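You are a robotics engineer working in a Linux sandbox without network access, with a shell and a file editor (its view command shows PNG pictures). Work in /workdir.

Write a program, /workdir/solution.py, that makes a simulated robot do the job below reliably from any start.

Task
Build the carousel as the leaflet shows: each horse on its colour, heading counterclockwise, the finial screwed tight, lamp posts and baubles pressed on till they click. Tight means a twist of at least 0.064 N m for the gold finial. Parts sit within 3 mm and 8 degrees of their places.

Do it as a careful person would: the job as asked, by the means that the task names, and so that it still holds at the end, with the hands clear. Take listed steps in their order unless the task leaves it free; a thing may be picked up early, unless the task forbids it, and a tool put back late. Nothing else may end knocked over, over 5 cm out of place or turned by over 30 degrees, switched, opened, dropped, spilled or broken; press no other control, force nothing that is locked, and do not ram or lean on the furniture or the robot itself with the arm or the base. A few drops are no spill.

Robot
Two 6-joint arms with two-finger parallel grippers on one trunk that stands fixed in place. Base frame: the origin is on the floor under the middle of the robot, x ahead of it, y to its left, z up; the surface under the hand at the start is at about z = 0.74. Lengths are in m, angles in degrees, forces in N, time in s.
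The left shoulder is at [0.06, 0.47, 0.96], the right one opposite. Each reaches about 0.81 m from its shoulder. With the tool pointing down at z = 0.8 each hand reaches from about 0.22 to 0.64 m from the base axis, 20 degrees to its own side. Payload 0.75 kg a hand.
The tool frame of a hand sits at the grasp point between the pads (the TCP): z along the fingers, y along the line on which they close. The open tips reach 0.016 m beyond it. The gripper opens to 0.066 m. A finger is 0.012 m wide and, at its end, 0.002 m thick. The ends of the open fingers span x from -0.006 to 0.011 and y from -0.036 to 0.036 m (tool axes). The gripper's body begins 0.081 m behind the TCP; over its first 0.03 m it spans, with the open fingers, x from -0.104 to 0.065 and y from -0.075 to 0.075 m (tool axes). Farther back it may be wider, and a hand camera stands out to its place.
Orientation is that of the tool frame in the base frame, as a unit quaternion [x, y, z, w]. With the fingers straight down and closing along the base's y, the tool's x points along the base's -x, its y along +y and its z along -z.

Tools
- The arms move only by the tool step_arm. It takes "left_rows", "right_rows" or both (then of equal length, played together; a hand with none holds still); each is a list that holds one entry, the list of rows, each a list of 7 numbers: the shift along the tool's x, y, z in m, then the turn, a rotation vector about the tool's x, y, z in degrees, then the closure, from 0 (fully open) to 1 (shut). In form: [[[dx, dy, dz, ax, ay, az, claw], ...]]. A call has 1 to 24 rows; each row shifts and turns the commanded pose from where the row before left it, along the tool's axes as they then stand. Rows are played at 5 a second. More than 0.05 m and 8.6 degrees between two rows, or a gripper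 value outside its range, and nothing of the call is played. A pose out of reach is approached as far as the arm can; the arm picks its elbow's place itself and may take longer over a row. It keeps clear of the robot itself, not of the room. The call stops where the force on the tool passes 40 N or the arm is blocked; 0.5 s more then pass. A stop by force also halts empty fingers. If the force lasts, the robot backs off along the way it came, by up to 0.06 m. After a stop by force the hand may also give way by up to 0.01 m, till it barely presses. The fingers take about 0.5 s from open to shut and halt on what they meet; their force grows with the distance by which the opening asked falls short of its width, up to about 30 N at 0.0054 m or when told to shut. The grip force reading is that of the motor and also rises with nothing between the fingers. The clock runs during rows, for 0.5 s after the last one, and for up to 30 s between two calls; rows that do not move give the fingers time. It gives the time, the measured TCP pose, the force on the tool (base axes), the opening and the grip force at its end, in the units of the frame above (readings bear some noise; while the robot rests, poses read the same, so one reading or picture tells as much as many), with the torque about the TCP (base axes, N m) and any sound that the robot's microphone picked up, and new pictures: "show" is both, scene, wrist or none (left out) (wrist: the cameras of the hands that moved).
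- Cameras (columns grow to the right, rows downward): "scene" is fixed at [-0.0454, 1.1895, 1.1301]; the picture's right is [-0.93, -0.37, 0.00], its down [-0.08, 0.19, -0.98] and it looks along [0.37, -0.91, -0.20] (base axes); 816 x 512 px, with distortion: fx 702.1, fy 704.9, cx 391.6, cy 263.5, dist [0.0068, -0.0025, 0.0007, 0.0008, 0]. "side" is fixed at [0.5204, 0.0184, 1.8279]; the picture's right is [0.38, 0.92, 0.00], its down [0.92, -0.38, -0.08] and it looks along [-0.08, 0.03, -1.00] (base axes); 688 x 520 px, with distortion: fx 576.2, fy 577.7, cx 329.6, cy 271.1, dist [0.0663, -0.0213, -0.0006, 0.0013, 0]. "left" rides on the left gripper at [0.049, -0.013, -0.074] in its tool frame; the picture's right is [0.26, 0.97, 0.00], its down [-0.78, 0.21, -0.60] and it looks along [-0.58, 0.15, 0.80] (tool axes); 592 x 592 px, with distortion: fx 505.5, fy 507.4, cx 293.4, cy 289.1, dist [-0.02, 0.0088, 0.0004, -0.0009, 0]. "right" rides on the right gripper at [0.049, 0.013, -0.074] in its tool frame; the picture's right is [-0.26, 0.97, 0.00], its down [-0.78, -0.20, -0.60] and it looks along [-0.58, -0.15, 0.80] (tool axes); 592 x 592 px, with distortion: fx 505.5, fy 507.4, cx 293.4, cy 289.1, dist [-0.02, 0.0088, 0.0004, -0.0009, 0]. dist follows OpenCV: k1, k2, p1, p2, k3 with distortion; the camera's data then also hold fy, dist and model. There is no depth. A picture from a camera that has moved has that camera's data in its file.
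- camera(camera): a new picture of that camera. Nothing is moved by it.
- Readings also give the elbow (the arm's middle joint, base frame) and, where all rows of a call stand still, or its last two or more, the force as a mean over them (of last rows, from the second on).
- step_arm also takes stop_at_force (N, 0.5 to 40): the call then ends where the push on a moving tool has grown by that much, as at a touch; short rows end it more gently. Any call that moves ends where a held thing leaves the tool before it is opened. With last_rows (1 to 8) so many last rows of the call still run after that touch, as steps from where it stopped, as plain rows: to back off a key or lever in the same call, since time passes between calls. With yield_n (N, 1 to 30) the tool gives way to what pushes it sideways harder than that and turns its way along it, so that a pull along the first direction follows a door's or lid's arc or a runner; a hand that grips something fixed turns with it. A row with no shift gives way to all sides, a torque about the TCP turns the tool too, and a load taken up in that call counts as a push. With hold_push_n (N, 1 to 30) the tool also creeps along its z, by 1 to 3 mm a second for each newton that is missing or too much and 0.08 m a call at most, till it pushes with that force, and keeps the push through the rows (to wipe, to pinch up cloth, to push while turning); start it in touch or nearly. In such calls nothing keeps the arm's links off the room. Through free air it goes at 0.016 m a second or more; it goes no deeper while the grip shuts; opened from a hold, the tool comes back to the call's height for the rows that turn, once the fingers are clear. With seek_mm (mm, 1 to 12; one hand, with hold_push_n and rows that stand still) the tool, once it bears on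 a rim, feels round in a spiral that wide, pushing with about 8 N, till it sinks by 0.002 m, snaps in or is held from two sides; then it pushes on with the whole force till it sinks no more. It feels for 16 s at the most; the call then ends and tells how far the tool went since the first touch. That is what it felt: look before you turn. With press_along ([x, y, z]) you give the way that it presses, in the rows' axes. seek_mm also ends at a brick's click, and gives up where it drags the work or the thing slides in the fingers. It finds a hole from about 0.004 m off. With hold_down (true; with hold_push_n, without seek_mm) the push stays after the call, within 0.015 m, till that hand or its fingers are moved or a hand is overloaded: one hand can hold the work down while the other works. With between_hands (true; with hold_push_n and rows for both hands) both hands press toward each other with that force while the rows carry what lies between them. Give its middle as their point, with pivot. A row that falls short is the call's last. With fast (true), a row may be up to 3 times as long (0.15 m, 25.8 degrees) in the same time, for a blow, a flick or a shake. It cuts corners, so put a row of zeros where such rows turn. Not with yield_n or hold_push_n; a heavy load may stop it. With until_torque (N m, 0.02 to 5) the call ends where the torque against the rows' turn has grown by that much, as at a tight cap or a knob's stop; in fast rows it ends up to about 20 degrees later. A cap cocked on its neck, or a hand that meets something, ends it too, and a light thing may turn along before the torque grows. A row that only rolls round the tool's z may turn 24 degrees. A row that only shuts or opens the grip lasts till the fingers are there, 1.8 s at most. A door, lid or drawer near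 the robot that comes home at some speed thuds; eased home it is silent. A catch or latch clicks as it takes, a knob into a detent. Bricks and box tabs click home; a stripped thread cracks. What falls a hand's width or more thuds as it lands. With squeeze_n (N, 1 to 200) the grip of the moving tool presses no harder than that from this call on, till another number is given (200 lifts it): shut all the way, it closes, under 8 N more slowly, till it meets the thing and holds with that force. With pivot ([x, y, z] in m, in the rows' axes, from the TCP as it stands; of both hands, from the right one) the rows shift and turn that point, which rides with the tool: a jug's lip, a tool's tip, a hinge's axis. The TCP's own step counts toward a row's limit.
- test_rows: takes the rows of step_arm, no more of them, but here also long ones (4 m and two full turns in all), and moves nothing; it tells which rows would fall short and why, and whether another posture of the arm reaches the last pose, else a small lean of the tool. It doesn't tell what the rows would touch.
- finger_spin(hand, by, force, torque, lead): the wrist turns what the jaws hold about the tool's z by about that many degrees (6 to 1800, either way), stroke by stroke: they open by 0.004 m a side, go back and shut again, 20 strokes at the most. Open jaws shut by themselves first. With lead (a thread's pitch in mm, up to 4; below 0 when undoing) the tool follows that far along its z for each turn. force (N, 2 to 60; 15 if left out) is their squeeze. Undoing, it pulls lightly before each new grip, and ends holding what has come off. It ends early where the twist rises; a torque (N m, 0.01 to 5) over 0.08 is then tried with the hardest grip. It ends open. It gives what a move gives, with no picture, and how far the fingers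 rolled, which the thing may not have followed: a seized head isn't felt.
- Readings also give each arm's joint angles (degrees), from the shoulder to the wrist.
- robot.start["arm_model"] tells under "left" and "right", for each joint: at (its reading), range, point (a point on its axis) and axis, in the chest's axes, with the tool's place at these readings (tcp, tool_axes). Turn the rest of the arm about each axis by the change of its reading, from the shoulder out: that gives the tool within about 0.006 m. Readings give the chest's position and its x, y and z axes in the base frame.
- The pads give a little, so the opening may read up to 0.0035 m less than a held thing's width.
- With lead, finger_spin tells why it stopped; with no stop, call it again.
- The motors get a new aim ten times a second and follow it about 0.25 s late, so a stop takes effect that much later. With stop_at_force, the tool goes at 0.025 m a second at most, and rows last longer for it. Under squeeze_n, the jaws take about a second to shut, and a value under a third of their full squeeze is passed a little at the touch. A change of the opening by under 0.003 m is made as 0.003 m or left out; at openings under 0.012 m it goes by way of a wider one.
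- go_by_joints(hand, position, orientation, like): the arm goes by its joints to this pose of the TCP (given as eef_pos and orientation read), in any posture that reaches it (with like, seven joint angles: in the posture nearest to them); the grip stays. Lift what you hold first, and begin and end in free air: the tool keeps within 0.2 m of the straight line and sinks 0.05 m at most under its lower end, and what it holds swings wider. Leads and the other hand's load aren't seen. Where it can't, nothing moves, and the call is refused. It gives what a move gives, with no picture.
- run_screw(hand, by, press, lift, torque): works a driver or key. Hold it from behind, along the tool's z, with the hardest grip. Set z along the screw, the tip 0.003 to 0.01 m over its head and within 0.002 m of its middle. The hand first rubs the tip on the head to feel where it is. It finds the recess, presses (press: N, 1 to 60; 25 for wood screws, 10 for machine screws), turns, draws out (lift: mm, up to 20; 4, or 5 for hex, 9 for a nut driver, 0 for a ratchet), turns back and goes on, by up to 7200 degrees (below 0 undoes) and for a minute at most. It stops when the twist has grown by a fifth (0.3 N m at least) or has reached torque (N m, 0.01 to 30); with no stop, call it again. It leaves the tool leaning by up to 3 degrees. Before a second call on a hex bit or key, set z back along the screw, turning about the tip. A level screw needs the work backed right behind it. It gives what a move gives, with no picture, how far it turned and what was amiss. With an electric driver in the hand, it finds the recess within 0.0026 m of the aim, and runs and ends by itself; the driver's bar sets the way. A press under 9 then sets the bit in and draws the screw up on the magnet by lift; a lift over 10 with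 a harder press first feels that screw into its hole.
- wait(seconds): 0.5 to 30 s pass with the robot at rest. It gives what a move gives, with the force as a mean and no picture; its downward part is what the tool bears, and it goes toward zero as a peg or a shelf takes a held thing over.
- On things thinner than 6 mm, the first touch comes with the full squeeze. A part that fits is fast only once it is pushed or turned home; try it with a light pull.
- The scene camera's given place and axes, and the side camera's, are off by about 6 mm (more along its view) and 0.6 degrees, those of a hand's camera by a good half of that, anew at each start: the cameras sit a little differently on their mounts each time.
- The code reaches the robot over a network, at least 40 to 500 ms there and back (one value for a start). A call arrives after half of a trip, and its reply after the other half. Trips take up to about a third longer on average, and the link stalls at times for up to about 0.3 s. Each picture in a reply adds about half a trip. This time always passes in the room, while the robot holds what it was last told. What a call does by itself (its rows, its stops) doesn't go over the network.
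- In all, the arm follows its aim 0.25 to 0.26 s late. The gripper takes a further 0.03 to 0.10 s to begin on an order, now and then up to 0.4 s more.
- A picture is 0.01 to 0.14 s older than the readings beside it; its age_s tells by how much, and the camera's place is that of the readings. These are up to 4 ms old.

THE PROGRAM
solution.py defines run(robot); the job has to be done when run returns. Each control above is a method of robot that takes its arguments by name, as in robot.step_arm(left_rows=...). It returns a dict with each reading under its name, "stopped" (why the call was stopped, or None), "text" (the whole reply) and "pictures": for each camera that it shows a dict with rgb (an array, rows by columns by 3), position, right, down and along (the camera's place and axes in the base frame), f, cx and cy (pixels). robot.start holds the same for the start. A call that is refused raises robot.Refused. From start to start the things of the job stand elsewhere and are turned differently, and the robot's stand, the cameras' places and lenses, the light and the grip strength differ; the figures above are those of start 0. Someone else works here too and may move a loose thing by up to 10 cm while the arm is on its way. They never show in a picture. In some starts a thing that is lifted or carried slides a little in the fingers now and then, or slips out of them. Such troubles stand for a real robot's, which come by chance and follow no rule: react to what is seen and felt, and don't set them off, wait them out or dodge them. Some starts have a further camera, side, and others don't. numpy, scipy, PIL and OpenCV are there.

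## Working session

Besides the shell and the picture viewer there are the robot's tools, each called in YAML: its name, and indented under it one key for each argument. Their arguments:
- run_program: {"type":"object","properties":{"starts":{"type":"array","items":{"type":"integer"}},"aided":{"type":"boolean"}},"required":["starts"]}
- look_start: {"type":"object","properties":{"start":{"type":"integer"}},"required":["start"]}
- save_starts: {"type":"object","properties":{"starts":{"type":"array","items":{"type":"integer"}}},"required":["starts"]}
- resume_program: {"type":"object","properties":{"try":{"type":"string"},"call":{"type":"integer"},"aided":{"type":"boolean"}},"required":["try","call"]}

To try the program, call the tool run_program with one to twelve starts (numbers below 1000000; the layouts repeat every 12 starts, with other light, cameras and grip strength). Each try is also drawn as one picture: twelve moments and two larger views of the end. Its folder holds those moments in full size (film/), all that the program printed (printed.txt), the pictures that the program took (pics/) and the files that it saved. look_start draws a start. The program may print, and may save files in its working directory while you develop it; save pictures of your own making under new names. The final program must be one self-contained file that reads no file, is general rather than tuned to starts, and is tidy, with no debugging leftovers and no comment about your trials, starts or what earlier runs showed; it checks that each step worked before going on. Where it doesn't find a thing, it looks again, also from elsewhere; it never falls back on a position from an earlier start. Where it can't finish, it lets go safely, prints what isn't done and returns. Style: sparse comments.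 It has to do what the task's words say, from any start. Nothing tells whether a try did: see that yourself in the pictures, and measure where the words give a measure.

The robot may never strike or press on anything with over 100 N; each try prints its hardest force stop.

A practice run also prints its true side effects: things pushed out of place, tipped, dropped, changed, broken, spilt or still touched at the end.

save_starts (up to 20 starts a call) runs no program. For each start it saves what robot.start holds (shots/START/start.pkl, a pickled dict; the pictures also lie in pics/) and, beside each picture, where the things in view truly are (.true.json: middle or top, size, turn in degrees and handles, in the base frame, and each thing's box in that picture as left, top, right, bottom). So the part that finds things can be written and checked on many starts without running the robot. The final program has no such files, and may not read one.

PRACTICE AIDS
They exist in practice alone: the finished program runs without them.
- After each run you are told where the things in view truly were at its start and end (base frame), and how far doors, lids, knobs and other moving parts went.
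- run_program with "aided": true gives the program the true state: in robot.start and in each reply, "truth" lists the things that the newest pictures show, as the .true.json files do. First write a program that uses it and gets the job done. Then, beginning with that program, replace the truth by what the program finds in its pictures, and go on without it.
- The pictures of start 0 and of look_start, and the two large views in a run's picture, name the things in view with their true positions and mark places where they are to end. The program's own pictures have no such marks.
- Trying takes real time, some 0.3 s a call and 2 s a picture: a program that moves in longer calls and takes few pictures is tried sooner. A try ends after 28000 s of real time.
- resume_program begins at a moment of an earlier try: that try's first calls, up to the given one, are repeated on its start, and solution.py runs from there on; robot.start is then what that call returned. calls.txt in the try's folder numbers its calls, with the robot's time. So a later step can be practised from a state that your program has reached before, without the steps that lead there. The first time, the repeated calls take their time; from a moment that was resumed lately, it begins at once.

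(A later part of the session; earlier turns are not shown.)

```bash
cd /workdir; ls; wc -l src/*.py
```

```text
__pycache__
build.py
dev
mont.py
pics
runs
shots
solution.py
src
src_bak5
start0
v
   105 src/10_core.py
   182 src/20_shapes.py
   246 src/30_vision.py
   271 src/40_arm.py
   165 src/50_room.py
    40 src/60_deck.py
   201 src/62_parts.py
   206 src/64_grips.py
   178 src/70_bench.py
   163 src/80_hands.py
   217 src/85_fitting.py
   191 src/90_builder.py
  2165 total
```

```bash
cd /workdir; cat src/10_core.py src/20_shapes.py
```

```text
"""Builds the toy carousel with both arms.

All poses are 4x4 matrices in the deck frame: origin in the middle of the carousel's deck, z up,
x toward the wind-up key. A part's own frame has its origin under its foot and z along its axis.
"""
import itertools

import cv2
import numpy as np
from scipy.sparse.csgraph import dijkstra
from scipy.spatial import cKDTree
from scipy.spatial.transform import Rotation

DEG = np.pi / 180
MM = 1e-3
X, Y, Z = 0, 1, 2
DOWN = np.array([0, 0, -1.0])
LOOSE, HELD, MISSING, FITTED = range(4)
RANDOM = np.random.default_rng(1)
norm = np.linalg.norm
inv = np.linalg.inv


class Trouble(Exception):
    """A step did not work out; it may be tried again."""


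class NoWay(Trouble):
    """An arm cannot get to a posture."""


# ---------------------------------------------------------------- geometry

def turn(axis, angle):
    angle = np.asarray(angle, float)
    m = np.tile(np.eye(4), angle.shape + (1, 1))
    i, j = (axis + 1) % 3, (axis + 2) % 3
    m[..., i, i] = m[..., j, j] = np.cos(angle)
    m[..., j, i] = np.sin(angle)
    m[..., i, j] = -np.sin(angle)
    return m


def shift(x=0.0, y=0.0, z=0.0):
    p = np.stack(np.broadcast_arrays(x, y, z), -1)
    m = np.tile(np.eye(4), p.shape[:-1] + (1, 1))
    m[..., :3, 3] = p
    return m


def raised(pose, height):
    return shift(z=height) @ pose


def upright(pose):
    return shift(*pose[:3, 3]) @ turn(Z, np.arctan2(pose[1, 0], pose[0, 0]))


def frame(rotation, position):
    m = shift(*position)
    m[:3, :3] = rotation
    return m


def twist(v):
    """The pose of a shift v[:3] and a rotation vector v[3:]."""
    return frame(Rotation.from_rotvec(v[3:]).as_matrix(), v[:3])


def untwist(m):
    return np.r_[m[:3, 3], Rotation.from_matrix(m[:3, :3]).as_rotvec()]


def nudged(m, v):
    """The pose m shifted by v[:3] and turned about its own origin by v[3:], both in outer axes."""
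    return frame(Rotation.from_rotvec(v[3:]).as_matrix() @ m[:3, :3], m[:3, 3] + v[:3])


def gap(a, b):
    """The nudge that takes pose a to pose b."""
    rotation = Rotation.from_matrix(b[..., :3, :3] @ np.swapaxes(a[..., :3, :3], -1, -2))
    return np.concatenate([b[..., :3, 3] - a[..., :3, 3], rotation.as_rotvec()], -1)


def apply(m, points):
    return np.asarray(points) @ np.swapaxes(m[..., :3, :3], -1, -2) + m[..., None, :3, 3]


def unit(v):
    return v / (norm(v, axis=-1, keepdims=True) + 1e-12)


def wrap(angle, period=2 * np.pi):
    return (angle + period / 2) % period - period / 2


def between(a, b):
    """The shortest rotation vector that takes direction a to direction b."""
    axis = np.cross(a, b)
    return unit(axis) * np.arctan2(norm(axis), np.dot(a, b))


def combos(*ranges):
    return np.array(list(itertools.product(*ranges)), float).T


# ---------------------------------------------------------------- shapes (given in mm)

WOOD, GREY, GOLD, WHITE, PURPLE, TEAL, PINK, BLACK, PALE, OTHER, HOLE = range(11)
TABLE_Z, TRAY_Z = -50 * MM, -38 * MM
TRAY_LOW, TRAY_HIGH = np.array([-105, -329]) * MM, np.array([125, 329]) * MM
DECK_RADIUS = 79 * MM
TRAY_SOCKETS, SOCKET_DEPTH = combos((5, -60), (-140, -225, -295)).T * MM, 7 * MM
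TRAY_PEGS = [(80, y) for y in (-130, -180, -230, -280)] + [(102, y) for y in (139, 191, 243, 295)] + [(-15, 295)]
PATCHES = (PURPLE, WHITE, PINK, TEAL)


def placed(m, faces):
    return [(apply(m, corners), colour) for corners, colour in faces]


def lathe(profile, sides=24):
    """Faces of a turned body. Rows are (radius, height[, colours of the band that ends there])."""
    a = np.arange(sides + 1) * 2 * np.pi / sides
    rings = [np.c_[r * np.cos(a), r * np.sin(a), np.full(sides + 1, z)] for r, z, *_ in profile]
    faces, colours = [], None
    for row, low, high in zip(profile[1:], rings, rings[1:]):
        colours = row[2:] or colours
        for k in range(sides):
            faces.append((np.array([low[k], low[k + 1], high[k + 1], high[k]]), colours[k * len(colours) // sides]))
    return faces


def decal(outline, z, colour):
    return [(np.c_[outline, np.full(len(outline), z)], colour)]


def hull(low, high, colour):
    """Faces of the body between two counterclockwise convex outlines."""
    low, high = np.array(low, float), np.array(high, float)
    walls = [np.array([low[k - 1], low[k], high[k], high[k - 1]]) for k in range(len(low))]
    return [(corners, colour) for corners in walls + [low[::-1], high]]


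def prism(outline, z0, z1, colour):
    return hull(decal(outline, z0, colour)[0][0], decal(outline, z1, colour)[0][0], colour)


def oblong(x0, x1, y0, y1):
    return [(x0, y0), (x1, y0), (x1, y1), (x0, y1)]


def square(half):
    return oblong(-half, half, -half, half)


def disc(radius, sides=16):
    a = np.arange(sides) * 2 * np.pi / sides
    return radius * np.c_[np.cos(a), np.sin(a)]


def slab(outline, y0, y1, colour):
    """A side outline (x, z) drawn out along y."""
    return placed(turn(X, np.pi / 2), prism(outline, -y1, -y0, colour))


class Shape:
    """A triangle mesh with its edges and an even sprinkle of surface points."""

    def __init__(self, faces, spacing=3.0):
        fans = [((c[0], c[k], c[k + 1]), colour) for c, colour in faces for k in range(1, len(c) - 1)]
        corners = np.array([f[0] for f in fans]) * MM
        across = np.cross(corners[:, 1] - corners[:, 0], corners[:, 2] - corners[:, 0])
        real = norm(across, axis=1) > 1e-10
        self.corners, self.normals = corners[real], unit(across[real])
        self.colours = np.array([f[1] for f in fans])[real]
        users = {}
        for index, triangle in enumerate(np.round(self.corners, 6)):
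            for k in range(3):
                users.setdefault(tuple(sorted((tuple(triangle[k - 1]), tuple(triangle[k])))), []).append(index)
        self.edges = np.array(list(users))
        self.sides = np.array([(u[0], u[-1]) for u in users.values()])
        a, b = self.sides.T
        self.creased = (self.normals[a] * self.normals[b]).sum(1) < 0.6
        self.marked = (a == b) | (self.colours[a] != self.colours[b])
        area = norm(across[real], axis=1) / 2
        rng = np.random.default_rng(0)
        count = int(6 * area.sum() / (spacing * MM) ** 2) + 300
        owner = rng.choice(len(area), count, p=area / area.sum())
        points = (rng.dirichlet(np.ones(3), count)[:, :, None] * self.corners[owner]).sum(1)
        keep = np.unique(np.floor(points / (spacing * MM)), axis=0, return_index=True)[1]
        keep = rng.permutation(keep)
        self.points, self.owner = points[keep], owner[keep]
        self.vertices = np.unique(np.round(self.corners.reshape(-1, 3), 6), axis=0)
        self.middle = (self.vertices.min(0) + self.vertices.max(0)) / 2
        self.radius = norm(self.vertices - self.middle, axis=1).max()


def post_shape():
    return Shape(lathe([(0, 0), (2.2, 0, HOLE), (6.8, 0, GOLD), (6.8, 8), (2.3, 12), (2.3, 27), (6.5, 29, WHITE),
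                        (6.5, 40), (6.8, 40.05, GOLD), (6.8, 41.5), (1, 45.7), (0, 46)]), 2)


def bauble_shape():
    return Shape(lathe([(0, 0), (2.2, 0, HOLE), (7, 0, PURPLE), (7, 9), (7.8, 11.3), (8.15, 14), (7.1, 18),
                        (4.7, 20.9), (0, 22.6)]), 2)


def finial_shape():
    return Shape(lathe([(0, 0), (2.7, 0, HOLE), (11.9, 0, GOLD), (11.9, 12), (4, 16), (7.8, 20), (7.8, 24), (3.9, 29),
                        (0.7, 35), (0, 35)]), 2)


def barrel_faces(colour):
    return lathe([(0, 10), (16.1, 10, colour), (17.05, 11), (17.05, 11.9), (17.2, 11.95, GOLD), (17.2, 15.05),
                  (17.05, 15.1, colour), (17.05, 44.9), (17.2, 44.95, GOLD), (17.2, 48.1), (17.05, 48.15, colour),
                  (17.05, 49.1), (16.1, 50.1), (0, 50.1)], 32)


def key_faces(colour):
    """The square tenon of a column, and the lower one's socket."""
    tenon = hull(np.c_[square(6.5), [0] * 4], np.c_[square(8), [1.5] * 4], PALE)[:5] + prism(square(8), 1.5, 10, PALE)[:4]
    return tenon + (decal(square(8.4), 50.15, HOLE) if colour == TEAL else [])


def column_shape(colour):
    rod = lathe([(2.9, 50), (2.9, 103, GOLD), (2, 104), (0, 104)], 12) if colour == WHITE else []
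    return Shape(barrel_faces(colour) + key_faces(colour) + rod, 2.5)


def horse_shape(colour):
    faces = prism(oblong(-8, 8, -4.9, 4.9), 0, 10.3, GOLD)
    faces += lathe([(1.95, 10.3), (1.95, 44, GOLD)], 10) + lathe([(1.95, 58), (1.95, 88, GOLD), (0, 88)], 10)
    faces += slab([(-15.3, 43.3), (12.4, 43.2), (13.3, 50), (5, 57.4), (-12.5, 57.2), (-17, 54)], -6, 6, colour)
    faces += slab([(4, 56), (13.3, 50), (17.6, 63), (16.7, 70.6), (14, 72), (9.6, 65.6)], -6, 6, colour)
    faces += slab([(16.6, 63), (23, 59.5), (25.4, 62), (18.7, 70.3), (15, 70)], -6, 6, colour)
    faces += slab(oblong(-6.5, 3.6, 50, 58), -6.5, 6.5, GOLD)
    faces += slab([(3.6, 58), (7, 58), (12, 71), (9.9, 71), (5.4, 65)], -2, 2, GOLD)
    faces += slab([(-24.9, 44.7), (-17.7, 52.4), (-16, 55.7), (-21, 56.3), (-24.8, 51.8)], -2, 2, GOLD)
    for y0, y1 in ((-6, -2.2), (2.2, 6)):
        faces += slab([(-19.8, 31), (-13.2, 37.3), (-9.4, 45), (-14.5, 46), (-22.4, 31.6)], y0, y1, colour)
        faces += slab([(8.2, 44), (15.3, 37.8), (19.7, 37.6), (12.7, 47)], y0, y1, colour)
        faces += slab([(12.4, 30.8), (14.8, 30), (19.7, 37.6), (15.3, 37.8)], y0, y1, colour)
    return Shape(faces, 2.5)


def canopy_shape():
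    stripes = (PINK, WHITE) * 8
    faces = lathe([(0, 0), (72.5, 0, OTHER), (72.5, 6, *stripes), (75.1, 7.3, GOLD), (75, 8.9), (72.9, 9.4),
                   (15, 30, *stripes), (15, 46, WHITE), (3.35, 46), (0, 46, HOLE)], 48)
    for k in range(4):
        faces += placed(turn(Z, k * 90 * DEG) @ shift(54), lathe(
            [(7.9, 13), (7.9, 21.7, WHITE), (1.9, 21.7), (1.9, 26.5, GOLD), (0, 26.5)], 12))
    return Shape(faces, 3.5)


def deck_shape():
    faces = lathe([(79, -38), (77.5, -8, OTHER), (79, -8), (79, -5.8), (77.8, -5.8), (77.8, 0), (0, 0, WOOD)], 64)
    faces += decal(square(8.4), 0.05, HOLE) + prism(oblong(80, 100, -11, 11), -26, -12, OTHER)
    for k, colour in enumerate(PATCHES):
        faces += placed(turn(Z, k * 90 * DEG), decal([(60, -16), (60, 16), (48, 27), (36, 16), (36, -16)], 0.03, colour)
                        + decal(oblong(42.65, 53.35, -8.35, 8.35), 0.06, HOLE)
                        + placed(shift(47, 47), lathe([(1.9, 0), (1.9, 5.3, GOLD), (0, 5.3)], 12)))
    return Shape(faces, 4)


def tray_shape():
    (x0, y0), (x1, y1) = TRAY_LOW / MM, TRAY_HIGH / MM
    faces = decal(oblong(x0, x1, y0, y1), -38, GREY) + prism(oblong(x0, x1, y0, y1), -50, -38, OTHER)[:4]
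    for x in (5, -60):
        faces += decal(oblong(x - 8.4, x + 8.4, -303.4, -286.6), -37.95, HOLE)
        for y in (-140, -225):
            faces += decal(oblong(x - 5.35, x + 5.35, y - 8.35, y + 8.35), -37.95, HOLE)
    for x, y in TRAY_PEGS:
        faces += placed(shift(x, y, -38), lathe([(1.8, 0), (1.8, 4, OTHER), (0, 4)], 8))
    return Shape(faces, 30)


def finger_shape(side):
    """A finger in tool axes, shut; side is +1 or -1 for the one on that side of y."""
    sections = [(16, -3.5, 8.5, 0, 2), (-20, -13, 15, 4, 17), (-50, -25, 27, 7.5, 26), (-72, -20, 20, 8, 27)]
    rings = [np.c_[oblong(x0, x1, *sorted((side * y0, side * y1))), np.full(4, z)] for z, x0, x1, y0, y1 in sections]
    return Shape([face for high, low in zip(rings, rings[1:]) for face in hull(low, high, BLACK)], 4)


DECK, TRAY, BARREL = deck_shape(), tray_shape(), Shape(barrel_faces(OTHER))
FINGER, FINGER_MATE = finger_shape(1), finger_shape(-1)
```

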